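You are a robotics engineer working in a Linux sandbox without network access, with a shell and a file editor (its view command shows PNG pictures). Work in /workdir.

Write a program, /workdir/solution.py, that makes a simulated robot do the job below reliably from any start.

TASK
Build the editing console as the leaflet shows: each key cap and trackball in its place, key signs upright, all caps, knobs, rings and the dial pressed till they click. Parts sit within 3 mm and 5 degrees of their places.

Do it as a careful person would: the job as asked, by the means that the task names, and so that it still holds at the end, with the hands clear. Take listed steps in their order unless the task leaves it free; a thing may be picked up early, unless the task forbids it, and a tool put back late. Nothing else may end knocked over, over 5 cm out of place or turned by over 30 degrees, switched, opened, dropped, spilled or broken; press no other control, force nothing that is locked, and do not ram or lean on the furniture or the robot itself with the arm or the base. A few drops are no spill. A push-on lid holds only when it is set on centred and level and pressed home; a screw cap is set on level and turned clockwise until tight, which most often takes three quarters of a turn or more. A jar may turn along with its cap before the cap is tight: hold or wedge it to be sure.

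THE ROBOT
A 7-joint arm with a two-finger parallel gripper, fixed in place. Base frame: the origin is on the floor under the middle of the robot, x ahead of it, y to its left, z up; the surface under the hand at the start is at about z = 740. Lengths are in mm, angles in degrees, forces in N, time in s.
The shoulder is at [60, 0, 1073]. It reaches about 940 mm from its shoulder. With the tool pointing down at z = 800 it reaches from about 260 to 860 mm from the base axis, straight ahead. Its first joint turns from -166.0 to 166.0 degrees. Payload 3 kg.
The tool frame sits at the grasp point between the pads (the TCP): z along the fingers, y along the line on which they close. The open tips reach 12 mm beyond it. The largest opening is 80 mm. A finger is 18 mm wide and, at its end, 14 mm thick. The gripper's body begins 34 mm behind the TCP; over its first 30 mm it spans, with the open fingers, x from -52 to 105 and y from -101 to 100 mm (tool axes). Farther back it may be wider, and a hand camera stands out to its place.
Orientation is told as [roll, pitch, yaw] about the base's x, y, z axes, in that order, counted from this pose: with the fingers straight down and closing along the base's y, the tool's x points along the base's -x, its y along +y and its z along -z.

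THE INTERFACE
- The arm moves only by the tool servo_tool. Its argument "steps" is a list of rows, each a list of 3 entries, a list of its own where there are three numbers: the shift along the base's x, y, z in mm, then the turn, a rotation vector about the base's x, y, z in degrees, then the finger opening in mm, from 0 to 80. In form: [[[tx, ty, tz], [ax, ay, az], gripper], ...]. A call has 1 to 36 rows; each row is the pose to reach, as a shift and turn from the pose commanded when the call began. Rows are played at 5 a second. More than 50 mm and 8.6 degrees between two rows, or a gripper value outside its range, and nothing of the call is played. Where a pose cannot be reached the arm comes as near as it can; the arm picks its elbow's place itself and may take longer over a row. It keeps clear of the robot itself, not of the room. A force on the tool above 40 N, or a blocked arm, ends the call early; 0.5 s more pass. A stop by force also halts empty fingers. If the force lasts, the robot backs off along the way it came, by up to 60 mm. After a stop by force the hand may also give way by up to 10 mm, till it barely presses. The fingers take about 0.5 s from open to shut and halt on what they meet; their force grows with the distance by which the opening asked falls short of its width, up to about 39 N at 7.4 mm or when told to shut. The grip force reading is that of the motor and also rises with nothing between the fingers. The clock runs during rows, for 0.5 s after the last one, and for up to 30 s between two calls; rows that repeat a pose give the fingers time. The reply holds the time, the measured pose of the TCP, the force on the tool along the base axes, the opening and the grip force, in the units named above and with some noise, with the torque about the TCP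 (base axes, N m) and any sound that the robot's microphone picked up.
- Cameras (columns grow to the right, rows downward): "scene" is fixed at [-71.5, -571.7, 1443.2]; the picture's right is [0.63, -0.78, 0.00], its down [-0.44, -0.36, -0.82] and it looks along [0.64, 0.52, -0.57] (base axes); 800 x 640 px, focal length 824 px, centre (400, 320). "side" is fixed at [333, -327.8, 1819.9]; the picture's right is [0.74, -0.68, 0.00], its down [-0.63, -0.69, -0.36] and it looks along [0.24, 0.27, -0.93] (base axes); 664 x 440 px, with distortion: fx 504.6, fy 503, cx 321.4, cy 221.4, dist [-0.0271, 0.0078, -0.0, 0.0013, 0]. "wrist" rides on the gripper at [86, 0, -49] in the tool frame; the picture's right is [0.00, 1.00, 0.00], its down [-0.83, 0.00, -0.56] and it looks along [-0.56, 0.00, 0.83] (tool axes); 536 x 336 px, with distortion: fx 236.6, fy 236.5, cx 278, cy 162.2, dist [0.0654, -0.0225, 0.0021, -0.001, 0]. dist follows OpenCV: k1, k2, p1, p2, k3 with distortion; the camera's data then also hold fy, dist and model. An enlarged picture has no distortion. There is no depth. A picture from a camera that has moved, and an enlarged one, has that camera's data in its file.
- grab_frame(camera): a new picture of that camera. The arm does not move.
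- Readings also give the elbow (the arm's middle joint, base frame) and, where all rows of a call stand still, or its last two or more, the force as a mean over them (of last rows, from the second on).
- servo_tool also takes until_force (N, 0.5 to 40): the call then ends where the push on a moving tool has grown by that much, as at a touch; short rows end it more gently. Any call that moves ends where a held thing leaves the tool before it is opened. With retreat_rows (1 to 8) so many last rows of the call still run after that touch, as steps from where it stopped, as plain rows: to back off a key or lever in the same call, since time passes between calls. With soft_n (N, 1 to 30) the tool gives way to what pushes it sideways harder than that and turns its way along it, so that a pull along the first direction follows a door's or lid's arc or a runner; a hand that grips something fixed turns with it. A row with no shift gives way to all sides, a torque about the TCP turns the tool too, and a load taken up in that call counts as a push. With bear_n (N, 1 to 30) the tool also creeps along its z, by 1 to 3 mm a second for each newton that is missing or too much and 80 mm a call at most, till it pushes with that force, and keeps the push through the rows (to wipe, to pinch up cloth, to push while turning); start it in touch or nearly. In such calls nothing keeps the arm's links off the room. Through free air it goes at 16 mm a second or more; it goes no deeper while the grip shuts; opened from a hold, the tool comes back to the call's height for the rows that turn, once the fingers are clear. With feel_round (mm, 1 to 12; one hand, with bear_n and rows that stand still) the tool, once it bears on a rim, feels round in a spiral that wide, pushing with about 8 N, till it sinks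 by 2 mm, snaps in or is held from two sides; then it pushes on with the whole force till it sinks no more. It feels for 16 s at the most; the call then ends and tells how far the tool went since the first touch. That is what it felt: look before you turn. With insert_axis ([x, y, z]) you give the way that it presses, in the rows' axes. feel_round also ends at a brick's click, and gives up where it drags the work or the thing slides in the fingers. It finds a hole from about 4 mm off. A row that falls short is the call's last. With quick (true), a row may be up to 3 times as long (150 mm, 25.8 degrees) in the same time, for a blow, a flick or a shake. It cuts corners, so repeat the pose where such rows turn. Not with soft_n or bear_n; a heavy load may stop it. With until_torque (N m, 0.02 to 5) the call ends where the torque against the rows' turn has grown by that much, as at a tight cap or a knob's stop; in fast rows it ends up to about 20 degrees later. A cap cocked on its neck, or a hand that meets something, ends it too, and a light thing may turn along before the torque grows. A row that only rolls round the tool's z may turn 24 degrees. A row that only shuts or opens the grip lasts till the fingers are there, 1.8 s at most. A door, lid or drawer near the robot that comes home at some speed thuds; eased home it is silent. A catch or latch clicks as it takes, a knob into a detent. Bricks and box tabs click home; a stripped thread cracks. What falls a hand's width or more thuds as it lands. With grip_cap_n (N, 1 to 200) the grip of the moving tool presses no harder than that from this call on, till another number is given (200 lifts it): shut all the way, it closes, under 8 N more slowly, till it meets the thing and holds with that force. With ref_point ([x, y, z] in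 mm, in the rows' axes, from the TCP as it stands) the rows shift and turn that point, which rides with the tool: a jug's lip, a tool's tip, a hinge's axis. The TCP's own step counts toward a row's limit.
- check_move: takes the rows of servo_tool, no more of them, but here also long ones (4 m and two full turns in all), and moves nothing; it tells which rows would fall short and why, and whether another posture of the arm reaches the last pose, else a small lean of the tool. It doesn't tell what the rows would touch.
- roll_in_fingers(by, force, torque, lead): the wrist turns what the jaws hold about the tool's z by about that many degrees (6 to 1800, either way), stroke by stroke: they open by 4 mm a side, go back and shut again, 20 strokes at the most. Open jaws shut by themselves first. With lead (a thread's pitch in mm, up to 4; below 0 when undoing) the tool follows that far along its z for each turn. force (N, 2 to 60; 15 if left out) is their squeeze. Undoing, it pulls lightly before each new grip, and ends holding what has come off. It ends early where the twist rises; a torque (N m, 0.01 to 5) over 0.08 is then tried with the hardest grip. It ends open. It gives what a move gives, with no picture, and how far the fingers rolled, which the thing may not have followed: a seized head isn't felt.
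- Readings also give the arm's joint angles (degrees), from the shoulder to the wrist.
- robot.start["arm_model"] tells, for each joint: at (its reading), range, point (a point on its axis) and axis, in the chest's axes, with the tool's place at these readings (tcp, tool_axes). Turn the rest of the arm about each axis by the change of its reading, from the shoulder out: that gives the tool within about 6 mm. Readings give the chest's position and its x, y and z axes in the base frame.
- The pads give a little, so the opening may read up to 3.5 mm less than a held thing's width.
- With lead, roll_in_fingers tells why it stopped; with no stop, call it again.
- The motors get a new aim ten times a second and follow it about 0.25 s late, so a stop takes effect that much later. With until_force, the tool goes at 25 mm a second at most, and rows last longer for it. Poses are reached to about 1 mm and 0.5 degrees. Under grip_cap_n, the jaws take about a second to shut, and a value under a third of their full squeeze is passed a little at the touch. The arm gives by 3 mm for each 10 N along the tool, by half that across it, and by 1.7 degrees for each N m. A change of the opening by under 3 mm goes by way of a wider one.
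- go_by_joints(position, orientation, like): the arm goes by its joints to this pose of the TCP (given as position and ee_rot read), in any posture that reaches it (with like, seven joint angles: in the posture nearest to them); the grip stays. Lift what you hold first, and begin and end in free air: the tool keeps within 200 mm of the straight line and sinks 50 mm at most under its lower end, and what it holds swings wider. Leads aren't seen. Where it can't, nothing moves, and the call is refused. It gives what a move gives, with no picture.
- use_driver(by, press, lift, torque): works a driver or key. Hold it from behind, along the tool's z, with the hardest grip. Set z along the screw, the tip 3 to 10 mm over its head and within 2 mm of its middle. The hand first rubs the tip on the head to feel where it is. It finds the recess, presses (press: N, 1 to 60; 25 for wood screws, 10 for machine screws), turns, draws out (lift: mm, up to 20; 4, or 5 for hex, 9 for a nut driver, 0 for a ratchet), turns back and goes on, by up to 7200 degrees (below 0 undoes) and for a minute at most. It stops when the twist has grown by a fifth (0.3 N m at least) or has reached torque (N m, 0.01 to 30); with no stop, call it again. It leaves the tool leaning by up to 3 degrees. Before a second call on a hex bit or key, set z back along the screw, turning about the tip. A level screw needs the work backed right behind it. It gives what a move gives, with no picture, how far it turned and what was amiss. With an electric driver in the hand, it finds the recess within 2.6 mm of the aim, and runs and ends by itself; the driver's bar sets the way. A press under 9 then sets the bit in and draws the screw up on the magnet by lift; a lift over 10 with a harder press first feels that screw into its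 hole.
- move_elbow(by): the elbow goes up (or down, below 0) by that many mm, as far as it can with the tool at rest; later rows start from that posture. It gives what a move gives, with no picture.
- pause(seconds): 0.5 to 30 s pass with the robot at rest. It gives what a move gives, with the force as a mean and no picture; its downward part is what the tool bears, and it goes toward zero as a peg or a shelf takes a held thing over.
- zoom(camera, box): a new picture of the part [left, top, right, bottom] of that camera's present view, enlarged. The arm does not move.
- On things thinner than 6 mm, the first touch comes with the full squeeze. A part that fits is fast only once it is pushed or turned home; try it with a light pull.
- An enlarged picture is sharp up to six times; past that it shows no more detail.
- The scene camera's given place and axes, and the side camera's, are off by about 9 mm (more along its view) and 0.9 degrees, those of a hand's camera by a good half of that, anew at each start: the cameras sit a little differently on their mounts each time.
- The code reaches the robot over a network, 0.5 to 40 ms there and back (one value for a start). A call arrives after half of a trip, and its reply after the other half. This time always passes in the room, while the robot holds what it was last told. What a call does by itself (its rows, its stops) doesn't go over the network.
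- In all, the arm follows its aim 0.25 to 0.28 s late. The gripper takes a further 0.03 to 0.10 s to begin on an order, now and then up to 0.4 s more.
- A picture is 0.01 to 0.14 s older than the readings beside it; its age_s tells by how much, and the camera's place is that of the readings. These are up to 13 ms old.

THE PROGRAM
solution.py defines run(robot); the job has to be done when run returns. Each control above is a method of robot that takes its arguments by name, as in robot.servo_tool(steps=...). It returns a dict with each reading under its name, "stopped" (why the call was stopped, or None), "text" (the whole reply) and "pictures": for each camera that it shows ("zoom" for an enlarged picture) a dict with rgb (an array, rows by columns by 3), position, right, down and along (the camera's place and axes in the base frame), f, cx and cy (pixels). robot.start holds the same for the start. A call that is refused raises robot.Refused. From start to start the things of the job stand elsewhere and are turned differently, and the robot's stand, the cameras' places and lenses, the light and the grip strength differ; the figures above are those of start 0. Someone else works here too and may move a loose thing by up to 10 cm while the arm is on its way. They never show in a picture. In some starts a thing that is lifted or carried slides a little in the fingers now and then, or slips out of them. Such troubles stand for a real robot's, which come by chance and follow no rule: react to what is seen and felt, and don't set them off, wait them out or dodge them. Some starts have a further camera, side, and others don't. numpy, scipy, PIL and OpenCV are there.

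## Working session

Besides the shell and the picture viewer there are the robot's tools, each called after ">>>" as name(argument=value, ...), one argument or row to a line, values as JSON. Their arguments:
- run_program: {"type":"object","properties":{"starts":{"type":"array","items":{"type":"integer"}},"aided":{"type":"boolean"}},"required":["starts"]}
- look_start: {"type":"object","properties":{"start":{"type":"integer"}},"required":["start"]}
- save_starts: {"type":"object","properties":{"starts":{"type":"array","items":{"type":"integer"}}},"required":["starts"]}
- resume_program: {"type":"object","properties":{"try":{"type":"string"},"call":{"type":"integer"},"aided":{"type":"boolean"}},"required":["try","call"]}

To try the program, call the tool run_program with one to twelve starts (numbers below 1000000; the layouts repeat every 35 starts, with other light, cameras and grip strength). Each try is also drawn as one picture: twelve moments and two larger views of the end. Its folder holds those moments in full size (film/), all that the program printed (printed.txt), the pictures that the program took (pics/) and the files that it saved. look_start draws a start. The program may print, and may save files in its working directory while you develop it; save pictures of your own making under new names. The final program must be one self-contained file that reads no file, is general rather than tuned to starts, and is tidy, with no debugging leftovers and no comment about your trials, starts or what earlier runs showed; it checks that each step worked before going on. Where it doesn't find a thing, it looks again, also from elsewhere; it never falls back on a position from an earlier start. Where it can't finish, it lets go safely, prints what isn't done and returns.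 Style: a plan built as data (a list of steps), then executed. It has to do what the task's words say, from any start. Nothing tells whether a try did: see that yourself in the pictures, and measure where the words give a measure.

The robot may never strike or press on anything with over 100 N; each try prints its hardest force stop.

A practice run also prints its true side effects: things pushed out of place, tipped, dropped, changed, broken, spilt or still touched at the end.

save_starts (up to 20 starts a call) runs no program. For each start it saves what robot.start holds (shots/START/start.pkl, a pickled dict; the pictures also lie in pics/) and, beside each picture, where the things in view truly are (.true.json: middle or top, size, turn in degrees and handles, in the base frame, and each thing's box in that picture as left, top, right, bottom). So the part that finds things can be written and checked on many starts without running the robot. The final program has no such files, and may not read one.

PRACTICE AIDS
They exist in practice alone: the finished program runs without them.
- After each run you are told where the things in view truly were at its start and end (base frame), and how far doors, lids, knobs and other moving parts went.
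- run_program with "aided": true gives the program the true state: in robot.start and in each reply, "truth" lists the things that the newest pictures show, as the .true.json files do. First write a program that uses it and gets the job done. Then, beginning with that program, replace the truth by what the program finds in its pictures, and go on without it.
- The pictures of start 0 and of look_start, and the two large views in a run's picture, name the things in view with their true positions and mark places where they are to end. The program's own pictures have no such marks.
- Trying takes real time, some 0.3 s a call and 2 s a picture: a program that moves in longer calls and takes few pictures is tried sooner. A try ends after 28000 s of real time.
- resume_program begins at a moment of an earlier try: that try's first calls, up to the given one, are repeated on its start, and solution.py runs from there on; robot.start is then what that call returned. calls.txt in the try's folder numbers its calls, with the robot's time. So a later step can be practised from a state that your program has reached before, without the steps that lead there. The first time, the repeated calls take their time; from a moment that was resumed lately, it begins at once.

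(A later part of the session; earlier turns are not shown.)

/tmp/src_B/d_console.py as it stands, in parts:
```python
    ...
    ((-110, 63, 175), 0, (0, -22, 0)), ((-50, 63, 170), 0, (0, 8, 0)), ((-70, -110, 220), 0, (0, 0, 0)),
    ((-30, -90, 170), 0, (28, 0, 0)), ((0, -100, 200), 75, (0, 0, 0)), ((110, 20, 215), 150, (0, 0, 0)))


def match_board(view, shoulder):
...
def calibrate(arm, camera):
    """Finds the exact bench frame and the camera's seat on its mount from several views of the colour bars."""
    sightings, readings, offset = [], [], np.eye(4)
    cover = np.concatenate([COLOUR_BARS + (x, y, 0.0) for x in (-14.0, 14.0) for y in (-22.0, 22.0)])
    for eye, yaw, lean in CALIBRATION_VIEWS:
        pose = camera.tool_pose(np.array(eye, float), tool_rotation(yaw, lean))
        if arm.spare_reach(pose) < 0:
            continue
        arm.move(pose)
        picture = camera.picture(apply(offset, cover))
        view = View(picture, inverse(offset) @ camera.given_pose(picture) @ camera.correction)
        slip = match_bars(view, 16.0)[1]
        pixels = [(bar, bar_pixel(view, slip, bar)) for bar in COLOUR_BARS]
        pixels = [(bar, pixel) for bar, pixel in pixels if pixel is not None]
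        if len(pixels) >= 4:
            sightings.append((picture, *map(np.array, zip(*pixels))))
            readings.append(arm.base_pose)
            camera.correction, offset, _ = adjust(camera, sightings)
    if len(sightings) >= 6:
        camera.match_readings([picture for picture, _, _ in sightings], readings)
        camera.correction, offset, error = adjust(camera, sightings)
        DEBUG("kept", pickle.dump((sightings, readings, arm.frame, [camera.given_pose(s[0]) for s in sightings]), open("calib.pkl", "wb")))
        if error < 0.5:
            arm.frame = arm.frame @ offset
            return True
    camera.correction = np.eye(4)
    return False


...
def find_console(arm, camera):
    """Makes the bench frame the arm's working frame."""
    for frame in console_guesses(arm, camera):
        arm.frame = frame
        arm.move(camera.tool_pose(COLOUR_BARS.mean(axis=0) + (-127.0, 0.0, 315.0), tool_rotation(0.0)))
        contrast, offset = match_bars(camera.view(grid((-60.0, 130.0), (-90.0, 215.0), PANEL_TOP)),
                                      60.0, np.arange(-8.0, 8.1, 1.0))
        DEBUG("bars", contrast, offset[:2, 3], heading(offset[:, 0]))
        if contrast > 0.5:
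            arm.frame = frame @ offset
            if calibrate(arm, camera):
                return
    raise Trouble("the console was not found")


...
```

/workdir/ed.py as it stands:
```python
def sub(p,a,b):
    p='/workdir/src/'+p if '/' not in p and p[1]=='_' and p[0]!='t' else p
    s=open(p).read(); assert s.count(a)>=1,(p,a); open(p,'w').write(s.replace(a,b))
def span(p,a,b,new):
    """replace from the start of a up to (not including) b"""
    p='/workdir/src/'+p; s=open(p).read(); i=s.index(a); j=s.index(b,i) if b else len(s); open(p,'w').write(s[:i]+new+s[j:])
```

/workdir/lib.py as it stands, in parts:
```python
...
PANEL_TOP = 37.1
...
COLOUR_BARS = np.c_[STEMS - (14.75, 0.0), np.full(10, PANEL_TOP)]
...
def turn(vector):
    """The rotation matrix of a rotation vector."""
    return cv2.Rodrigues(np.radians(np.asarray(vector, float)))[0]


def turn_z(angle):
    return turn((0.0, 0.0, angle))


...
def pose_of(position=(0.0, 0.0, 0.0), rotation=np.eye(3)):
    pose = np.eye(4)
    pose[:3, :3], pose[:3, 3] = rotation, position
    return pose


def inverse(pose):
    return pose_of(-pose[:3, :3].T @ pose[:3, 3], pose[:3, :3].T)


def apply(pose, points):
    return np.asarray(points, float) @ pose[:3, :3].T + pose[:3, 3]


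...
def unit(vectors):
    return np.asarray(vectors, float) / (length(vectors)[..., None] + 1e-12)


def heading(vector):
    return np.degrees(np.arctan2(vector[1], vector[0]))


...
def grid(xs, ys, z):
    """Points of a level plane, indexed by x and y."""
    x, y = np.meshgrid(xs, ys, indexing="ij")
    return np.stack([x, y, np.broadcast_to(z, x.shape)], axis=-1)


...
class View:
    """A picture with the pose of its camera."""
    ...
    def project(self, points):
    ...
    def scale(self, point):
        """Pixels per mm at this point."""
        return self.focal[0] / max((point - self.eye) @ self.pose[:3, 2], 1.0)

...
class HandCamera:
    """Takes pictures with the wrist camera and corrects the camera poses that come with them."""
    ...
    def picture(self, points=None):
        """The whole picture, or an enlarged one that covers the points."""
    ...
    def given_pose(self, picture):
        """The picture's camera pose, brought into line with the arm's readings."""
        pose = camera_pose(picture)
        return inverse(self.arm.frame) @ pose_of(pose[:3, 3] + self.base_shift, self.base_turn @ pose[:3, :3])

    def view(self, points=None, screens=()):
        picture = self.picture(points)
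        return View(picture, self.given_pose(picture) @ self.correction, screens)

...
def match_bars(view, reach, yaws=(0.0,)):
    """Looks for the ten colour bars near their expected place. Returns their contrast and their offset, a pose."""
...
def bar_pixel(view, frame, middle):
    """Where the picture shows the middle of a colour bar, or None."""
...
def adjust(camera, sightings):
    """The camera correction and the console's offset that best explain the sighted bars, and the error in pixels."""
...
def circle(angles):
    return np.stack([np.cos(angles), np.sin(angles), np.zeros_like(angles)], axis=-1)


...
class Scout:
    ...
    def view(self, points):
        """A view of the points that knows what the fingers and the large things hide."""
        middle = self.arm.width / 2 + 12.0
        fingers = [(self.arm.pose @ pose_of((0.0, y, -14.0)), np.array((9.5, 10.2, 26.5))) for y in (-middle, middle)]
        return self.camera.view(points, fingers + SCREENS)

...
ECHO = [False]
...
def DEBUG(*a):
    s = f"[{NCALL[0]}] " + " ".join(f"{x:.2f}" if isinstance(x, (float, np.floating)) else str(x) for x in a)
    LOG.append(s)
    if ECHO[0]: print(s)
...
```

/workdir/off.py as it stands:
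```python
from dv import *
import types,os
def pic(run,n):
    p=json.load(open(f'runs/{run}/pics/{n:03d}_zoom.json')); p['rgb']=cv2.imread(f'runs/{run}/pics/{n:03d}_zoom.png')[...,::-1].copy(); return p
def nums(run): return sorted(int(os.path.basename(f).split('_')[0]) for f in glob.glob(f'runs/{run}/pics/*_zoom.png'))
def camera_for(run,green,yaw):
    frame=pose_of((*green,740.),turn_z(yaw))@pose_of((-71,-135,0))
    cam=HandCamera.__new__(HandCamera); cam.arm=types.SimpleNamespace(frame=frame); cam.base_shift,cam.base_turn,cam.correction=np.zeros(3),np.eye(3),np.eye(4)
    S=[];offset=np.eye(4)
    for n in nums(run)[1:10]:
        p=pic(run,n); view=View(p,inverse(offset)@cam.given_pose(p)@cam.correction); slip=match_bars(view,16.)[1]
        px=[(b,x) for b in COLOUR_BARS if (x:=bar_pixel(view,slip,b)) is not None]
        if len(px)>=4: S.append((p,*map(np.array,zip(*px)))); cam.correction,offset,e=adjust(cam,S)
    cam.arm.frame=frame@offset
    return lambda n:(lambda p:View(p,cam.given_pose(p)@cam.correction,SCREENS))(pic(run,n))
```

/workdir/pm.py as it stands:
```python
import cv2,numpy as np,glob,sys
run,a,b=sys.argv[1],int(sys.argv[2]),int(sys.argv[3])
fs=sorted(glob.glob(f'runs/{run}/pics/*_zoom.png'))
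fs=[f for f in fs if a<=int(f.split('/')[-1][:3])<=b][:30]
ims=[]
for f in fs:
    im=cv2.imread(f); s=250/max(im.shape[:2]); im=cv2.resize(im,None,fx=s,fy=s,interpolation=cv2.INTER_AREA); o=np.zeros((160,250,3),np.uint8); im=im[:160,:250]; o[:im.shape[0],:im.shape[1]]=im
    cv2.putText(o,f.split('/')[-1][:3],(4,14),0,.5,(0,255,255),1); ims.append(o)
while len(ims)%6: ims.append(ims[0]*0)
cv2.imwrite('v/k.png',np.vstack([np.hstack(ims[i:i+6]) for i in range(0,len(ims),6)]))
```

>>> run_program(
  starts=[157,158,160,161,162,164,165,167,168,169,174],
)

```text
start 157: the program ran to its end; ended at 682 s after 509 calls; force stops 0; side effects: none; picture: runs/039_start157/film.png
truly, at the start (base frame, mm): black trackball middle [657.0, -420.0, 757.0], turned 160.0 degrees; grey trackball middle [776.0, -315.0, 766.0], turned 8.0 degrees; white trackball middle [679.0, -279.0, 766.0], turned -16.0 degrees; green key cap middle [500.0, 258.0, 754.0], turned 141.0 degrees; red key cap middle [772.0, 40.0, 755.0], turned -145.0 degrees; yellow key cap middle [772.0, 315.0, 755.0], turned 95.0 degrees; blue key cap middle [613.0, 248.0, 755.0], turned -11.0 degrees; purple key cap middle [526.0, 189.0, 755.0], turned 40.0 degrees; brown key cap middle [468.0, 136.0, 746.0], turned 177.0 degrees; orange key cap middle [372.0, 191.0, 746.0], turned 57.0 degrees; white key cap middle [422.0, 144.0, 746.0], turned -150.0 degrees; teal key cap middle [739.0, 231.0, 755.0], turned 131.0 degrees; pink key cap middle [650.0, 238.0, 755.0], turned 159.0 degrees; silver ball ring middle [558.0, -382.0, 756.0], turned 128.0 degrees; silver ball ring middle [453.0, -44.0, 747.0], turned -151.0 degrees; silver ball ring middle [763.0, -414.0, 747.0], turned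 174.0 degrees
truly, at the end (base frame, mm): black trackball middle [567.0, 87.0, 784.0], turned 160.0 degrees; grey trackball middle [567.0, 13.0, 784.0], turned 8.0 degrees; white trackball middle [567.0, -61.0, 784.0], turned -16.0 degrees; green key cap middle [685.0, 106.0, 788.0], turned -89.0 degrees; red key cap middle [686.0, 70.0, 788.0], turned -89.0 degrees; yellow key cap middle [686.0, 34.0, 788.0], turned -90.0 degrees; blue key cap middle [686.0, -2.0, 788.0], turned -90.0 degrees; purple key cap middle [686.0, -38.0, 788.0], turned -89.0 degrees; brown key cap middle [643.0, 105.0, 788.0], turned -89.0 degrees; orange key cap middle [644.0, 69.0, 788.0], turned -91.0 degrees; white key cap middle [644.0, 33.0, 788.0], turned -89.0 degrees; teal key cap middle [644.0, -3.0, 788.0], turned -89.0 degrees; pink key cap middle [644.0, -39.0, 788.0], turned -90.0 degrees; silver ball ring middle [567.0, -61.0, 785.0], turned 127.0 degrees; silver ball ring middle [566.0, 87.0, 785.0], turned -150.0 degrees; silver ball ring middle [567.0, 13.0, 785.0], turned 160.0 degrees
The console is built.

start 158: the program ran to its end; ended at 757 s after 529 calls; force stops 0; side effects: none; picture: runs/039_start158/film.png
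truly, at the start (base frame, mm): black trackball middle [436.0, -224.0, 757.0], turned -167.0 degrees; grey trackball middle [563.0, -221.0, 766.0], turned 14.0 degrees; white trackball middle [784.0, -101.0, 766.0], turned 179.0 degrees; green key cap middle [494.0, 254.0, 751.0], turned -31.0 degrees; red key cap middle [495.0, 463.0, 751.0], turned -99.0 degrees; yellow key cap middle [765.0, 457.0, 755.0], turned 66.0 degrees; blue key cap middle [430.0, 151.0, 746.0], turned -174.0 degrees; purple key cap middle [774.0, 341.0, 755.0], turned 50.0 degrees; brown key cap middle [746.0, 145.0, 755.0], turned 176.0 degrees; orange key cap middle [546.0, 320.0, 755.0], turned 28.0 degrees; white key cap middle [412.0, 232.0, 746.0], turned -104.0 degrees; teal key cap middle [768.0, 89.0, 755.0], turned 61.0 degrees; pink key cap middle [401.0, 378.0, 746.0], turned 156.0 degrees; silver ball ring middle [381.0, -36.0, 747.0], turned -30.0 degrees; silver ball ring middle [659.0, -239.0, 754.0], turned 11.0 degrees; silver ball ring middle [542.0, -98.0, 756.0], turned 65.0 degrees
truly, at the end (base frame, mm): black trackball middle [563.0, 236.0, 784.0], turned -166.0 degrees; grey trackball middle [564.0, 163.0, 784.0], turned 16.0 degrees; white trackball middle [565.0, 88.0, 784.0], turned 180.0 degrees; green key cap middle [682.0, 256.0, 788.0], turned -88.0 degrees; red key cap middle [682.0, 220.0, 788.0], turned -89.0 degrees; yellow key cap middle [683.0, 184.0, 788.0], turned -89.0 degrees; blue key cap middle [683.0, 148.0, 788.0], turned -89.0 degrees; purple key cap middle [684.0, 112.0, 788.0], turned -90.0 degrees; brown key cap middle [640.0, 256.0, 788.0], turned -90.0 degrees; orange key cap middle [640.0, 220.0, 788.0], turned -89.0 degrees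; white key cap middle [641.0, 184.0, 788.0], turned -89.0 degrees; teal key cap middle [641.0, 148.0, 788.0], turned -89.0 degrees; pink key cap middle [642.0, 112.0, 788.0], turned -89.0 degrees; silver ball ring middle [564.0, 162.0, 785.0], turned -30.0 degrees; silver ball ring middle [565.0, 88.0, 785.0], turned 12.0 degrees; silver ball ring middle [563.0, 236.0, 785.0], turned 65.0 degrees
The console is built.

start 160: the program ran to its end; ended at 754 s after 565 calls; force stops 0; side effects: none; picture: runs/039_start160/film.png
truly, at the start (base frame, mm): black trackball middle [749.0, -319.0, 766.0], turned 87.0 degrees; grey trackball middle [776.0, -48.0, 766.0], turned 161.0 degrees; white trackball middle [555.0, -461.0, 757.0], turned 24.0 degrees; green key cap middle [506.0, 213.0, 755.0], turned 153.0 degrees; red key cap middle [477.0, -137.0, 746.0], turned 111.0 degrees; yellow key cap middle [573.0, 276.0, 753.0], turned -152.0 degrees; blue key cap middle [438.0, 134.0, 746.0], turned -47.0 degrees; purple key cap middle [551.0, 222.0, 755.0], turned 147.0 degrees; brown key cap middle [777.0, -110.0, 755.0], turned 50.0 degrees; orange key cap middle [606.0, 196.0, 755.0], turned -163.0 degrees; white key cap middle [673.0, 276.0, 753.0], turned 140.0 degrees; teal key cap middle [624.0, 110.0, 755.0], turned -131.0 degrees; pink key cap middle [436.0, -49.0, 746.0], turned -98.0 degrees; silver ball ring middle [457.0, -302.0, 747.0], turned -169.0 degrees; silver ball ring middle [660.0, -411.0, 756.0], turned 119.0 degrees; silver ball ring middle [760.0, -402.0, 756.0], turned 26.0 degrees
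truly, at the end (base frame, mm): black trackball middle [565.0, 37.0, 784.0], turned 89.0 degrees; grey trackball middle [566.0, -37.0, 784.0], turned 161.0 degrees; white trackball middle [566.0, -111.0, 784.0], turned 24.0 degrees; green key cap middle [684.0, 56.0, 788.0], turned -89.0 degrees; red key cap middle [684.0, 20.0, 788.0], turned -89.0 degrees; yellow key cap middle [685.0, -16.0, 788.0], turned -90.0 degrees; blue key cap middle [685.0, -52.0, 788.0], turned -89.0 degrees; purple key cap middle [685.0, -88.0, 788.0], turned -88.0 degrees; brown key cap middle [642.0, 55.0, 788.0], turned -90.0 degrees; orange key cap middle [642.0, 19.0, 788.0], turned -90.0 degrees; white key cap middle [643.0, -17.0, 788.0], turned -90.0 degrees; teal key cap middle [643.0, -53.0, 788.0], turned -90.0 degrees; pink key cap middle [643.0, -89.0, 788.0], turned -89.0 degrees; silver ball ring middle [565.0, 37.0, 785.0], turned -168.0 degrees; silver ball ring middle [566.0, -111.0, 785.0], turned 119.0 degrees; silver ball ring middle [566.0, -37.0, 785.0], turned 11.0 degrees
The console is built.

start 161: the program ran to its end; ended at 783 s after 542 calls; force stops 0; side effects: none; picture: runs/039_start161/film.png
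truly, at the start (base frame, mm): black trackball middle [689.0, -403.0, 757.0], turned -151.0 degrees; grey trackball middle [805.0, -66.0, 766.0], turned -123.0 degrees; white trackball middle [507.0, -65.0, 757.0], turned 166.0 degrees; green key cap middle [751.0, 264.0, 755.0], turned 107.0 degrees; red key cap middle [652.0, 303.0, 755.0], turned 110.0 degrees; yellow key cap middle [828.0, 133.0, 755.0], turned 53.0 degrees; blue key cap middle [761.0, 209.0, 755.0], turned 180.0 degrees; purple key cap middle [483.0, 307.0, 746.0], turned 21.0 degrees; brown key cap middle [823.0, 2.0, 755.0], turned -127.0 degrees; orange key cap middle [823.0, 52.0, 755.0], turned -92.0 degrees; white key cap middle [546.0, 235.0, 751.0], turned 1.0 degrees; teal key cap middle [598.0, 205.0, 755.0], turned -53.0 degrees; pink key cap middle [444.0, 146.0, 746.0], turned 17.0 degrees; silver ball ring middle [805.0, -347.0, 756.0], turned 142.0 degrees; silver ball ring middle [711.0, -332.0, 756.0], turned 0.0 degrees; silver ball ring middle [448.0, -362.0, 747.0], turned 92.0 degrees
truly, at the end (base frame, mm): black trackball middle [617.0, 87.0, 784.0], turned -152.0 degrees; grey trackball middle [617.0, 13.0, 784.0], turned -121.0 degrees; white trackball middle [617.0, -61.0, 784.0], turned 168.0 degrees; green key cap middle [736.0, 105.0, 788.0], turned -90.0 degrees; red key cap middle [736.0, 69.0, 788.0], turned -90.0 degrees; yellow key cap middle [736.0, 33.0, 788.0], turned -90.0 degrees; blue key cap middle [736.0, -3.0, 788.0], turned -91.0 degrees; purple key cap middle [736.0, -39.0, 788.0], turned -90.0 degrees; brown key cap middle [694.0, 105.0, 788.0], turned -90.0 degrees; orange key cap middle [694.0, 69.0, 788.0], turned -90.0 degrees; white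 key cap middle [694.0, 33.0, 788.0], turned -90.0 degrees; teal key cap middle [694.0, -3.0, 788.0], turned -91.0 degrees; pink key cap middle [694.0, -39.0, 788.0], turned -90.0 degrees; silver ball ring middle [617.0, 13.0, 785.0], turned 126.0 degrees; silver ball ring middle [617.0, -61.0, 785.0], turned 9.0 degrees; silver ball ring middle [617.0, 87.0, 785.0], turned 90.0 degrees
The console is built.

start 162: the program ran to its end; ended at 684 s after 521 calls; force stops 0; side effects: none; picture: runs/039_start162/film.png
truly, at the start (base frame, mm): black trackball middle [851.0, -78.0, 766.0], turned -3.0 degrees; grey trackball middle [514.0, -129.0, 757.0], turned -15.0 degrees; white trackball middle [736.0, -409.0, 757.0], turned 124.0 degrees; green key cap middle [854.0, -14.0, 755.0], turned -109.0 degrees; red key cap middle [841.0, 216.0, 755.0], turned -156.0 degrees; yellow key cap middle [641.0, 185.0, 755.0], turned -15.0 degrees; blue key cap middle [482.0, 250.0, 746.0], turned 152.0 degrees; purple key cap middle [840.0, 155.0, 755.0], turned -29.0 degrees; brown key cap middle [520.0, 132.0, 746.0], turned -158.0 degrees; orange key cap middle [475.0, 154.0, 746.0], turned -171.0 degrees; white key cap middle [540.0, 71.0, 746.0], turned 2.0 degrees; teal key cap middle [556.0, 194.0, 746.0], turned -103.0 degrees; pink key cap middle [742.0, 310.0, 755.0], turned -70.0 degrees; silver ball ring middle [524.0, -56.0, 747.0], turned 121.0 degrees; silver ball ring middle [636.0, -332.0, 756.0], turned 37.0 degrees; silver ball ring middle [859.0, -313.0, 756.0], turned -81.0 degrees
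truly, at the end (base frame, mm): black trackball middle [667.0, 87.0, 784.0], turned -3.0 degrees; grey trackball middle [667.0, 13.0, 784.0], turned -17.0 degrees; white trackball middle [668.0, -61.0, 784.0], turned 128.0 degrees; green key cap middle [786.0, 106.0, 788.0], turned -89.0 degrees; red key cap middle [787.0, 70.0, 788.0], turned -90.0 degrees; yellow key cap middle [787.0, 34.0, 788.0], turned -90.0 degrees; blue key cap middle [787.0, -2.0, 788.0], turned -90.0 degrees; purple key cap middle [787.0, -38.0, 788.0], turned -89.0 degrees; brown key cap middle [744.0, 106.0, 788.0], turned -90.0 degrees; orange key cap middle [745.0, 70.0, 788.0], turned -90.0 degrees; white key cap middle [745.0, 34.0, 788.0], turned -89.0 degrees; teal key cap middle [745.0, -2.0, 788.0], turned -90.0 degrees; pink key cap middle [745.0, -38.0, 788.0], turned -90.0 degrees; silver ball ring middle [668.0, 13.0, 785.0], turned 153.0 degrees; silver ball ring middle [667.0, 87.0, 785.0], turned 33.0 degrees; silver ball ring middle [668.0, -61.0, 785.0], turned -161.0 degrees
The console is built.

start 164: the program ran to its end; ended at 720 s after 515 calls; force stops 0; side effects: none; picture: runs/039_start164/film.png
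truly, at the start (base frame, mm): black trackball middle [775.0, -213.0, 766.0], turned -48.0 degrees; grey trackball middle [466.0, -433.0, 757.0], turned -158.0 degrees; white trackball middle [539.0, -444.0, 766.0], turned -164.0 degrees; green key cap middle [559.0, 211.0, 755.0], turned -71.0 degrees; red key cap middle [694.0, 83.0, 755.0], turned 72.0 degrees; yellow key cap middle [842.0, 181.0, 746.0], turned -117.0 degrees; blue key cap middle [437.0, 63.0, 746.0], turned -9.0 degrees; purple key cap middle [474.0, 115.0, 746.0], turned -8.0 degrees; brown key cap middle [740.0, -60.0, 755.0], turned -115.0 degrees; orange key cap middle [690.0, 163.0, 755.0], turned -138.0 degrees; white key cap middle [652.0, 78.0, 755.0], turned 74.0 degrees; teal key cap middle [771.0, -160.0, 755.0], turned -102.0 degrees; pink key cap middle [419.0, 178.0, 746.0], turned 167.0 degrees; silver ball ring middle [417.0, -178.0, 747.0], turned 13.0 degrees; silver ball ring middle [390.0, -273.0, 747.0], turned 7.0 degrees; silver ball ring middle [765.0, -387.0, 756.0], turned 8.0 degrees
truly, at the end (base frame, mm): black trackball middle [567.0, -13.0, 784.0], turned -51.0 degrees; grey trackball middle [567.0, -87.0, 784.0], turned -154.0 degrees; white trackball middle [567.0, -161.0, 784.0], turned -163.0 degrees; green key cap middle [686.0, 6.0, 788.0], turned -90.0 degrees; red key cap middle [686.0, -30.0, 788.0], turned -90.0 degrees; yellow key cap middle [686.0, -66.0, 788.0], turned -90.0 degrees; blue key cap middle [686.0, -102.0, 788.0], turned -91.0 degrees; purple key cap middle [687.0, -138.0, 788.0], turned -90.0 degrees; brown key cap middle [644.0, 6.0, 788.0], turned -89.0 degrees; orange key cap middle [644.0, -30.0, 788.0], turned -90.0 degrees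; white key cap middle [644.0, -66.0, 788.0], turned -90.0 degrees; teal key cap middle [644.0, -102.0, 788.0], turned -90.0 degrees; pink key cap middle [645.0, -138.0, 788.0], turned -90.0 degrees; silver ball ring middle [568.0, -161.0, 785.0], turned 7.0 degrees; silver ball ring middle [567.0, -87.0, 785.0], turned 8.0 degrees; silver ball ring middle [567.0, -13.0, 785.0], turned 7.0 degrees
The console is built.

start 165: the program ran to its end; ended at 702 s after 496 calls; force stops 0; side effects: none; picture: runs/039_start165/film.png
truly, at the start (base frame, mm): black trackball middle [681.0, -338.0, 766.0], turned -14.0 degrees; grey trackball middle [735.0, -295.0, 766.0], turned 90.0 degrees; white trackball middle [491.0, -447.0, 757.0], turned -59.0 degrees; green key cap middle [795.0, 75.0, 755.0], turned -78.0 degrees; red key cap middle [704.0, 168.0, 755.0], turned 66.0 degrees; yellow key cap middle [468.0, 175.0, 746.0], turned -75.0 degrees; blue key cap middle [816.0, 189.0, 755.0], turned 19.0 degrees; purple key cap middle [786.0, -135.0, 755.0], turned 2.0 degrees; brown key cap middle [651.0, 189.0, 755.0], turned 120.0 degrees; orange key cap middle [533.0, 1.0, 746.0], turned -20.0 degrees; white key cap middle [523.0, 253.0, 746.0], turned 157.0 degrees; teal key cap middle [642.0, 241.0, 755.0], turned 21.0 degrees; pink key cap middle [486.0, 89.0, 746.0], turned 152.0 degrees; silver ball ring middle [540.0, -364.0, 753.0], turned -47.0 degrees; silver ball ring middle [689.0, -412.0, 756.0], turned -24.0 degrees; silver ball ring middle [809.0, -379.0, 756.0], turned -3.0 degrees
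truly, at the end (base frame, mm): black trackball middle [617.0, 34.0, 784.0], turned -14.0 degrees; grey trackball middle [617.0, -40.0, 784.0], turned 87.0 degrees; white trackball middle [617.0, -114.0, 784.0], turned -65.0 degrees; green key cap middle [736.0, 52.0, 788.0], turned -90.0 degrees; red key cap middle [736.0, 16.0, 788.0], turned -91.0 degrees; yellow key cap middle [736.0, -20.0, 788.0], turned -90.0 degrees; blue key cap middle [736.0, -56.0, 788.0], turned -91.0 degrees; purple key cap middle [735.0, -92.0, 788.0], turned -90.0 degrees; brown key cap middle [694.0, 52.0, 788.0], turned -90.0 degrees; orange key cap middle [694.0, 16.0, 788.0], turned -90.0 degrees; white key cap middle [694.0, -20.0, 788.0], turned -90.0 degrees; teal key cap middle [694.0, -56.0, 788.0], turned -91.0 degrees; pink key cap middle [693.0, -92.0, 788.0], turned -90.0 degrees; silver ball ring middle [617.0, -40.0, 785.0], turned -47.0 degrees; silver ball ring middle [617.0, 34.0, 785.0], turned -24.0 degrees; silver ball ring middle [616.0, -114.0, 785.0], turned -3.0 degrees
The console is built.

start 167: the program ran to its end; ended at 665 s after 503 calls; force stops 0; side effects: none; picture: runs/039_start167/film.png
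truly, at the start (base frame, mm): black trackball middle [461.0, -406.0, 757.0], turned 33.0 degrees; grey trackball middle [712.0, -421.0, 757.0], turned 115.0 degrees; white trackball middle [396.0, -173.0, 757.0], turned -30.0 degrees; green key cap middle [399.0, 339.0, 746.0], turned -52.0 degrees; red key cap middle [439.0, 131.0, 746.0], turned 93.0 degrees; yellow key cap middle [699.0, 189.0, 755.0], turned 9.0 degrees; blue key cap middle [727.0, 293.0, 755.0], turned -125.0 degrees; purple key cap middle [634.0, 260.0, 755.0], turned -109.0 degrees; brown key cap middle [759.0, 95.0, 755.0], turned -94.0 degrees; orange key cap middle [453.0, 35.0, 746.0], turned -114.0 degrees; white key cap middle [643.0, 158.0, 755.0], turned -93.0 degrees; teal key cap middle [390.0, 147.0, 746.0], turned 0.0 degrees; pink key cap middle [646.0, 329.0, 751.0], turned -89.0 degrees; silver ball ring middle [772.0, -251.0, 756.0], turned -127.0 degrees; silver ball ring middle [645.0, -330.0, 756.0], turned -90.0 degrees; silver ball ring middle [740.0, -330.0, 756.0], turned -90.0 degrees
truly, at the end (base frame, mm): black trackball middle [567.0, 87.0, 784.0], turned 33.0 degrees; grey trackball middle [567.0, 13.0, 784.0], turned 114.0 degrees; white trackball middle [567.0, -61.0, 784.0], turned -27.0 degrees; green key cap middle [686.0, 105.0, 788.0], turned -91.0 degrees; red key cap middle [686.0, 69.0, 788.0], turned -90.0 degrees; yellow key cap middle [686.0, 33.0, 788.0], turned -90.0 degrees; blue key cap middle [686.0, -3.0, 788.0], turned -90.0 degrees; purple key cap middle [686.0, -39.0, 788.0], turned -90.0 degrees; brown key cap middle [644.0, 105.0, 788.0], turned -89.0 degrees; orange key cap middle [644.0, 69.0, 788.0], turned -90.0 degrees;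 white key cap middle [644.0, 33.0, 788.0], turned -90.0 degrees; teal key cap middle [644.0, -3.0, 788.0], turned -90.0 degrees; pink key cap middle [644.0, -39.0, 788.0], turned -89.0 degrees; silver ball ring middle [567.0, 13.0, 785.0], turned -172.0 degrees; silver ball ring middle [567.0, -61.0, 785.0], turned -64.0 degrees; silver ball ring middle [567.0, 87.0, 785.0], turned -89.0 degrees
The console is built.

start 168: the program ran to its end; ended at 252 s after 181 calls; force stops 0; side effects: none; picture: runs/039_start168/film.png
truly, at the start (base frame, mm): black trackball middle [481.0, -180.0, 757.0], turned -149.0 degrees; grey trackball middle [664.0, -505.0, 757.0], turned 180.0 degrees; white trackball middle [508.0, -291.0, 757.0], turned 62.0 degrees; green key cap middle [741.0, 165.0, 755.0], turned -10.0 degrees; red key cap middle [479.0, -85.0, 746.0], turned -81.0 degrees; yellow key cap middle [765.0, 87.0, 755.0], turned -80.0 degrees; blue key cap middle [490.0, 41.0, 746.0], turned 123.0 degrees; purple key cap middle [778.0, 203.0, 755.0], turned -50.0 degrees; brown key cap middle [496.0, 104.0, 746.0], turned -56.0 degrees; orange key cap middle [824.0, -203.0, 755.0], turned -45.0 degrees; white key cap middle [577.0, 151.0, 755.0], turned -51.0 degrees; teal key cap middle [802.0, -5.0, 755.0], turned 137.0 degrees; pink key cap middle [505.0, -8.0, 746.0], turned -15.0 degrees; silver ball ring middle [741.0, -494.0, 753.0], turned 99.0 degrees; silver ball ring middle [429.0, -312.0, 747.0], turned -159.0 degrees; silver ball ring middle [826.0, -383.0, 756.0], turned -162.0 degrees
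truly, at the end (base frame, mm): black trackball middle [481.0, -180.0, 757.0], turned -149.0 degrees; grey trackball middle [664.0, -505.0, 757.0], turned 180.0 degrees; white trackball middle [508.0, -291.0, 757.0], turned 62.0 degrees; green key cap middle [741.0, 165.0, 755.0], turned -10.0 degrees; red key cap middle [479.0, -85.0, 746.0], turned -81.0 degrees; yellow key cap middle [765.0, 87.0, 755.0], turned -80.0 degrees; blue key cap middle [490.0, 41.0, 746.0], turned 123.0 degrees; purple key cap middle [778.0, 203.0, 755.0], turned -50.0 degrees; brown key cap middle [496.0, 104.0, 746.0], turned -56.0 degrees; orange key cap middle [824.0, -203.0, 755.0], turned -45.0 degrees; white key cap middle [577.0, 151.0, 755.0], turned -51.0 degrees; teal key cap middle [802.0, -5.0, 755.0], turned 137.0 degrees; pink key cap middle [505.0, -8.0, 746.0], turned -15.0 degrees; silver ball ring middle [741.0, -494.0, 753.0], turned 99.0 degrees; silver ball ring middle [429.0, -312.0, 747.0], turned -159.0 degrees; silver ball ring middle [826.0, -383.0, 756.0], turned -162.0 degrees
Stopped: the console was not found. Not fitted: green cap, red cap, yellow cap, blue cap, purple cap, brown cap, orange cap, white cap, teal cap, pink cap, knob, knob, black ball, grey ball, white ball, ball ring, ball ring, ball ring, shuttle ring, dial.

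start 169: the program ran to its end; ended at 829 s after 605 calls; force stops 0; side effects: none; picture: runs/039_start169/film.png
truly, at the start (base frame, mm): black trackball middle [586.0, -331.0, 766.0], turned 61.0 degrees; grey trackball middle [750.0, -409.0, 766.0], turned 84.0 degrees; white trackball middle [659.0, -353.0, 766.0], turned -119.0 degrees; green key cap middle [894.0, 254.0, 746.0], turned -96.0 degrees; red key cap middle [777.0, 24.0, 755.0], turned -158.0 degrees; yellow key cap middle [662.0, 111.0, 755.0], turned -59.0 degrees; blue key cap middle [737.0, 68.0, 755.0], turned 80.0 degrees; purple key cap middle [578.0, 158.0, 755.0], turned -35.0 degrees; brown key cap middle [847.0, 287.0, 746.0], turned -67.0 degrees; orange key cap middle [375.0, 116.0, 746.0], turned 158.0 degrees; white key cap middle [713.0, 112.0, 755.0], turned 35.0 degrees; teal key cap middle [735.0, -38.0, 755.0], turned -172.0 degrees; pink key cap middle [494.0, 285.0, 750.0], turned 106.0 degrees; silver ball ring middle [564.0, -451.0, 753.0], turned 56.0 degrees; silver ball ring middle [388.0, -246.0, 747.0], turned 7.0 degrees; silver ball ring middle [755.0, -308.0, 756.0], turned -148.0 degrees
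truly, at the end (base frame, mm): black trackball middle [567.0, 37.0, 784.0], turned 62.0 degrees; grey trackball middle [567.0, -37.0, 784.0], turned 84.0 degrees; white trackball middle [567.0, -111.0, 784.0], turned -119.0 degrees; green key cap middle [686.0, 55.0, 788.0], turned -90.0 degrees; red key cap middle [686.0, 19.0, 788.0], turned -90.0 degrees; yellow key cap middle [686.0, -17.0, 788.0], turned -90.0 degrees; blue key cap middle [686.0, -53.0, 788.0], turned -90.0 degrees; purple key cap middle [686.0, -89.0, 788.0], turned -90.0 degrees; brown key cap middle [644.0, 55.0, 788.0], turned -90.0 degrees; orange key cap middle [644.0, 19.0, 788.0], turned -91.0 degrees; white key cap middle [644.0, -17.0, 788.0], turned -89.0 degrees; teal key cap middle [644.0, -53.0, 788.0], turned -90.0 degrees; pink key cap middle [644.0, -89.0, 788.0], turned -89.0 degrees; silver ball ring middle [567.0, -111.0, 785.0], turned 60.0 degrees; silver ball ring middle [567.0, 37.0, 785.0], turned 3.0 degrees; silver ball ring middle [567.0, -37.0, 785.0], turned -118.0 degrees
The console is built.

start 174: the program ran to its end; ended at 679 s after 501 calls; force stops 0; side effects: none; picture: runs/039_start174/film.png
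truly, at the start (base frame, mm): black trackball middle [378.0, 326.0, 757.0], turned -46.0 degrees; grey trackball middle [766.0, 330.0, 757.0], turned -71.0 degrees; white trackball middle [465.0, 273.0, 757.0], turned 18.0 degrees; green key cap middle [445.0, 728.0, 755.0], turned -171.0 degrees; red key cap middle [151.0, 585.0, 746.0], turned 176.0 degrees; yellow key cap middle [304.0, 781.0, 755.0], turned 150.0 degrees; blue key cap middle [247.0, 642.0, 755.0], turned -105.0 degrees; purple key cap middle [278.0, 421.0, 746.0], turned 113.0 degrees; brown key cap middle [494.0, 631.0, 755.0], turned 74.0 degrees; orange key cap middle [263.0, 833.0, 755.0], turned 175.0 degrees; white key cap middle [270.0, 751.0, 755.0], turned 49.0 degrees; teal key cap middle [203.0, 474.0, 746.0], turned -76.0 degrees; pink key cap middle [82.0, 501.0, 746.0], turned -7.0 degrees; silver ball ring middle [649.0, 174.0, 747.0], turned 24.0 degrees; silver ball ring middle [617.0, 350.0, 756.0], turned 105.0 degrees; silver ball ring middle [678.0, 484.0, 756.0], turned -48.0 degrees
truly, at the end (base frame, mm): black trackball middle [303.0, 569.0, 784.0], turned -44.0 degrees; grey trackball middle [356.0, 516.0, 784.0], turned -65.0 degrees; white trackball middle [408.0, 464.0, 784.0], turned 18.0 degrees; green key cap middle [375.0, 665.0, 788.0], turned -45.0 degrees; red key cap middle [401.0, 640.0, 788.0], turned -45.0 degrees; yellow key cap middle [426.0, 614.0, 788.0], turned -45.0 degrees; blue key cap middle [451.0, 589.0, 788.0], turned -45.0 degrees; purple key cap middle [477.0, 563.0, 788.0], turned -44.0 degrees; brown key cap middle [345.0, 636.0, 788.0], turned -45.0 degrees; orange key cap middle [371.0, 610.0, 788.0], turned -45.0 degrees;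 white key cap middle [396.0, 585.0, 788.0], turned -45.0 degrees; teal key cap middle [422.0, 559.0, 788.0], turned -44.0 degrees; pink key cap middle [447.0, 534.0, 788.0], turned -45.0 degrees; silver ball ring middle [408.0, 464.0, 785.0], turned 55.0 degrees; silver ball ring middle [304.0, 569.0, 785.0], turned 105.0 degrees; silver ball ring middle [356.0, 516.0, 785.0], turned -33.0 degrees
The console is built.
```

```bash
cd /workdir; python3 pm.py 039_start168 0 26
```

```text
(no output)
```

View /workdir/v/k.png

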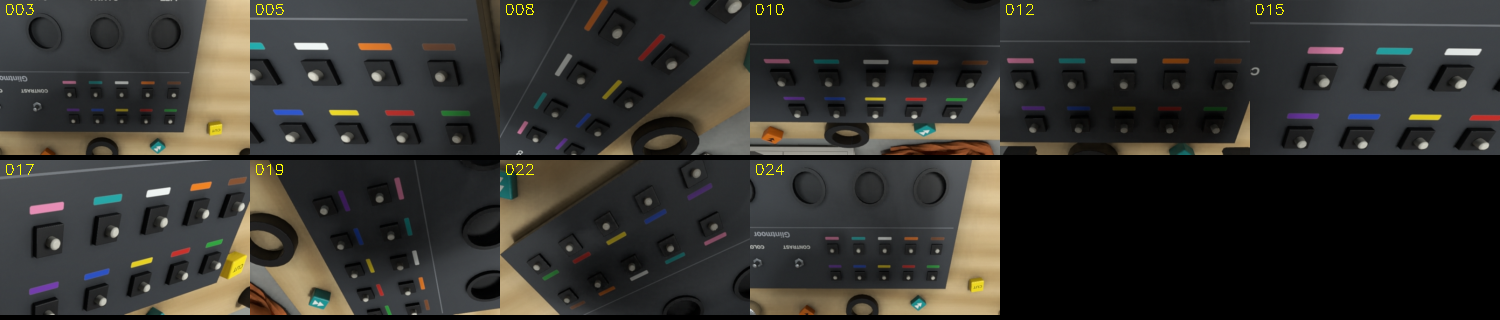

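```bash
cd /workdir && python3 - <<E
from off import *
run='039_start168'; lib.ECHO[0]=True
print(nums(run)[:32])
frame=pose_of((686,55.3,740.),turn_z(0))@pose_of((-71,-135,0))
cam=HandCamera.__new__(HandCamera); cam.arm=types.SimpleNamespace(frame=frame); cam.base_shift,cam.base_turn,cam.correction=np.zeros(3),np.eye(3),np.eye(4)
p=pic(run,3); c,o=match_bars(View(p,cam.given_pose(p)),60.,np.arange(-8,8.1,1)); print(c,o[:3,3],heading(o[:,0]))
cam.arm.frame=frame@o
S=[];offset=np.eye(4)
for n in nums(run)[1:9]:
    p=pic(run,n); view=View(p,inverse(offset)@cam.given_pose(p)@cam.correction); c,slip=match_bars(view,16.)
    px=[(b,x) for b in COLOUR_BARS if (x:=bar_pixel(view,slip,b)) is not None]
    print(n,view.eye.round(0),round(c,2),slip[:2,3],len(px),p['rgb'].shape,round(view.scale(COLOUR_BARS.mean(0)),2))
    if len(px)>=4: S.append((p,*map(np.array,zip(*px)))); cam.correction,offset,e=adjust(cam,S)
print(json.load(open(f'runs/{run}/pics/000_wrist.json')))
E
```

```text
[3, 5, 8, 10, 12, 15, 17, 19, 22, 24, 27, 29, 32, 34, 36, 38, 41, 43, 46, 48, 51, 53, 55, 58, 60, 62, 65, 71, 73, 76, 78, 80]
0.62001693 [ 52.5 -47.    0. ] 0.0
5 [-40. 211. 218.] 0.32 [  0.  -11.5] 0 (332, 536, 3) 3.24
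8 [-32. 152. 205.] 0.31 [4.5 0. ] 2 (332, 536, 3) 2.71
10 [-108.   62.  174.] 0.32 [ 2.  -0.5] 0 (332, 536, 3) 2.41
12 [-50.  64. 170.] 0.26 [ 2.5 -2.5] 0 (332, 536, 3) 2.57
15 [ -71. -111.  221.] 0.3 [ 4.5 15.5] 0 (332, 536, 3) 3.54
17 [-30. -90. 171.] 0.28 [ 2.5 11.5] 0 (332, 536, 3) 3.26
19 [  2. -97. 200.] 0.31 [-0.5 11.5] 0 (332, 536, 3) 2.19
22 [108.  22. 215.] 0.33 [-5.5 -4. ] 0 (332, 536, 3) 2.22
{'position': [372.5, -156.1, 1085.0], 'right': [-0.0013, 1.0, 0.0014], 'down': [0.8266, 0.0002, 0.5627], 'along': [0.5627, 0.002, -0.8266], 'f': 236.6, 'cx': 278.0, 'cy': 162.2, 'fy': 236.5, 'dist': [0.0654, -0.0225, 0.0021, -0.001, 0], 'model': 'radial', 'age_s': 0.082}
```

```bash
cd /workdir && python3 - <<E
from off import *
run='039_start168'
F=pickle.load(open('frames.pkl','rb')); print(apply(F[28][0],(71,135,0)))
frame=pose_of((686,55.3,740.),turn_z(0))@pose_of((-71,-135,0))
cam=HandCamera.__new__(HandCamera); cam.arm=types.SimpleNamespace(frame=frame@pose_of((52.5,-47,0))); cam.base_shift,cam.base_turn,cam.correction=np.zeros(3),np.eye(3),np.eye(4)
ims=[]
for n in (3,5,12):
    p=pic(run,n); view=View(p,cam.given_pose(p)); im=p['rgb'][...,::-1].copy()
    for u in view.project(COLOUR_BARS): cv2.circle(im,tuple(np.int32(u.round())),2,(0,255,0),-1)
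    ims.append(im[:320,:500])
cv2.imwrite('v/k.png',np.hstack(ims))
E
grep -h "calibration" runs/0[23]*/log.txt | grep -E "(, [0-9]+){7,}\]" | sed 's/.*calibration \[//; s/\].*//' | python3 -c "
import sys,numpy as np
X=np.array([l.split() for l in sys.stdin],float); np.set_printoptions(suppress=True,precision=2); print(len(X),X.std(0),np.abs(X).max(0))"
```

```text
[724.9  21.  740. ]
166 [3.14 2.93 5.56 0.31 0.29 0.39 4.14 3.42 0.32 0.49] [ 9.35  5.69 12.11  0.74  0.83  0.87  9.56  9.36  0.88  1.06]
```

View /workdir/v/k.png

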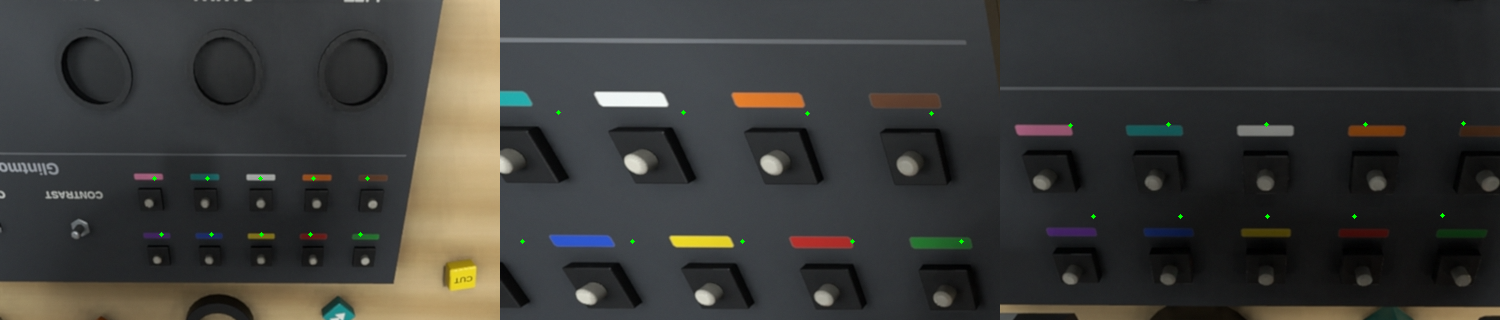

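```bash
cd /workdir && python3 - <<E
from ed import *
sub('d_console.py','''        contrast, offset = match_bars(camera.view(grid((-60.0, 130.0), (-90.0, 215.0), PANEL_TOP)),
                                      60.0, np.arange(-8.0, 8.1, 1.0))
        DEBUG("bars", contrast, offset[:2, 3], heading(offset[:, 0]))
''','''        picture = camera.picture(grid((-60.0, 130.0), (-90.0, 215.0), PANEL_TOP))
        matches = [(*match_bars(View(picture, camera.given_pose(picture) @ seat), 60.0, range(-8, 9)), seat)
                   for seat in CAMERA_SEATS]
        contrast, offset, camera.correction = max(matches, key=lambda match: match[0])
        DEBUG("bars", contrast, offset[:2, 3], heading(offset[:, 0]), camera.correction[2, 3])
''')
sub('d_console.py','''    camera.correction = np.eye(4)
    return False
''','''    return False
''')
sub('d_console.py','''((110, 20, 215), 150, (0, 0, 0)))
''','''((110, 20, 215), 150, (0, 0, 0)))
CAMERA_SEATS = [pose_of((0.0, 0.0, depth)) for depth in range(-21, 22, 7)]  # how it may sit along its line of sight
''')
E
python3 build.py; cat > /tmp/cal.py <<'E'
from off import *
import multiprocessing as mp,time
F=pickle.load(open('frames.pkl','rb'))
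def job(d):
    cv2.setNumThreads(1); run=d[5:]; s=int(run.split('start')[1]); rng=np.random.default_rng(s); out=[]
    for k in range(2):
        frame=F[s%35][0]
        cam=HandCamera.__new__(HandCamera); cam.arm=types.SimpleNamespace(frame=frame); cam.base_shift,cam.base_turn,cam.correction=np.zeros(3),np.eye(3),np.eye(4)
        if k:
            err=true@inverse(pose_of((*(11*unit(rng.normal(size=2))),23*rng.choice([-1,1])),turn(1.2*unit(rng.normal(size=3)))))
            cam.given_pose=lambda p:HandCamera.given_pose(cam,p)@err
        N=nums(run); p=pic(run,N[0]); t=time.time()
        c,o,cam.correction=max([(*match_bars(View(p,cam.given_pose(p)@seat),60.,range(-8,9)),seat) for seat in CAMERA_SEATS],key=lambda m:m[0]); d0=cam.correction[2,3]; t=time.time()-t
        cam.arm.frame=frame@o; S=[];offset=np.eye(4); e=9; tot=0
        for n in N[1:10]:
            p=pic(run,n); view=View(p,inverse(offset)@cam.given_pose(p)@cam.correction)
            if view.eye[2]>320: break
            slip=match_bars(view,16.)[1]; tot+=1
            px=[(b,x) for b in COLOUR_BARS if (x:=bar_pixel(view,slip,b)) is not None]
            if len(px)>=4: S.append((p,*map(np.array,zip(*px)))); cam.correction,offset,e=adjust(cam,S)
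        if not k: true=cam.correction
        out.append((s,c,d0,cam.correction[2,3],len(S),tot,e,t))
    return out
R=np.array(mp.Pool(2).map(job,sorted(glob.glob('runs/03[2689]_start*')),1))
for k in range(2):
    r=R[:,k]; print('contrast',r[:,1].min(),'depth err',np.abs(r[:,2]-r[:,3]).max(),'sightings',Counter(zip(r[:,4].tolist(),r[:,5].tolist())),'err',r[:,6].max(),'t',r[:,7].mean())
print(R[R[:,0,0]==168][0])
E
time python3 - < /tmp/cal.py
```

```text
contrast 0.8229283094406128 depth err 6.980178634630548 sightings Counter({(9.0, 9.0): 26, (8.0, 8.0): 21}) err 0.22887728040200273 t 4.943449715350536
contrast 0.7852404713630676 depth err 15.842903761832257 sightings Counter({(9.0, 9.0): 26, (8.0, 8.0): 20, (7.0, 8.0): 1}) err 3.1019169805291256 t 4.996632961516685
[[168.     0.86  21.    15.87   8.     8.     0.16   4.62]
 [168.     0.86  14.    23.     8.     8.     0.17   4.17]]
real	4m29.185s
user	7m34.304s
sys	0m52.863s
```

>>> save_starts(
  starts=[175,176,177,178,179,180,181,182,183,184,185,186,187,188,189,190,191,192,193,194],
)

```text
shots/175: start.pkl, pics/000_scene.true.json, pics/000_wrist.true.json, pics/000_side.true.json
shots/176: start.pkl, pics/000_scene.true.json, pics/000_wrist.true.json, pics/000_side.true.json
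shots/177: start.pkl, pics/000_scene.true.json, pics/000_wrist.true.json, pics/000_side.true.json
shots/178: start.pkl, pics/000_scene.true.json, pics/000_wrist.true.json, pics/000_side.true.json
shots/179: start.pkl, pics/000_scene.true.json, pics/000_wrist.true.json, pics/000_side.true.json
shots/180: start.pkl, pics/000_scene.true.json, pics/000_wrist.true.json, pics/000_side.true.json
shots/181: start.pkl, pics/000_scene.true.json, pics/000_wrist.true.json, pics/000_side.true.json
shots/182: start.pkl, pics/000_scene.true.json, pics/000_wrist.true.json, pics/000_side.true.json
shots/183: start.pkl, pics/000_scene.true.json, pics/000_wrist.true.json, pics/000_side.true.json
shots/184: start.pkl, pics/000_scene.true.json, pics/000_wrist.true.json, pics/000_side.true.json
shots/185: start.pkl, pics/000_scene.true.json, pics/000_wrist.true.json, pics/000_side.true.json
shots/186: start.pkl, pics/000_scene.true.json, pics/000_wrist.true.json, pics/000_side.true.json
shots/187: start.pkl, pics/000_scene.true.json, pics/000_wrist.true.json, pics/000_side.true.json
shots/188: start.pkl, pics/000_scene.true.json, pics/000_wrist.true.json, pics/000_side.true.json
shots/189: start.pkl, pics/000_scene.true.json, pics/000_wrist.true.json, pics/000_side.true.json
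shots/190: start.pkl, pics/000_scene.true.json, pics/000_wrist.true.json, pics/000_side.true.json
shots/191: start.pkl, pics/000_scene.true.json, pics/000_wrist.true.json, pics/000_side.true.json
shots/192: start.pkl, pics/000_scene.true.json, pics/000_wrist.true.json, pics/000_side.true.json
shots/193: start.pkl, pics/000_scene.true.json, pics/000_wrist.true.json, pics/000_side.true.json
shots/194: start.pkl, pics/000_scene.true.json, pics/000_wrist.true.json, pics/000_side.true.json
```

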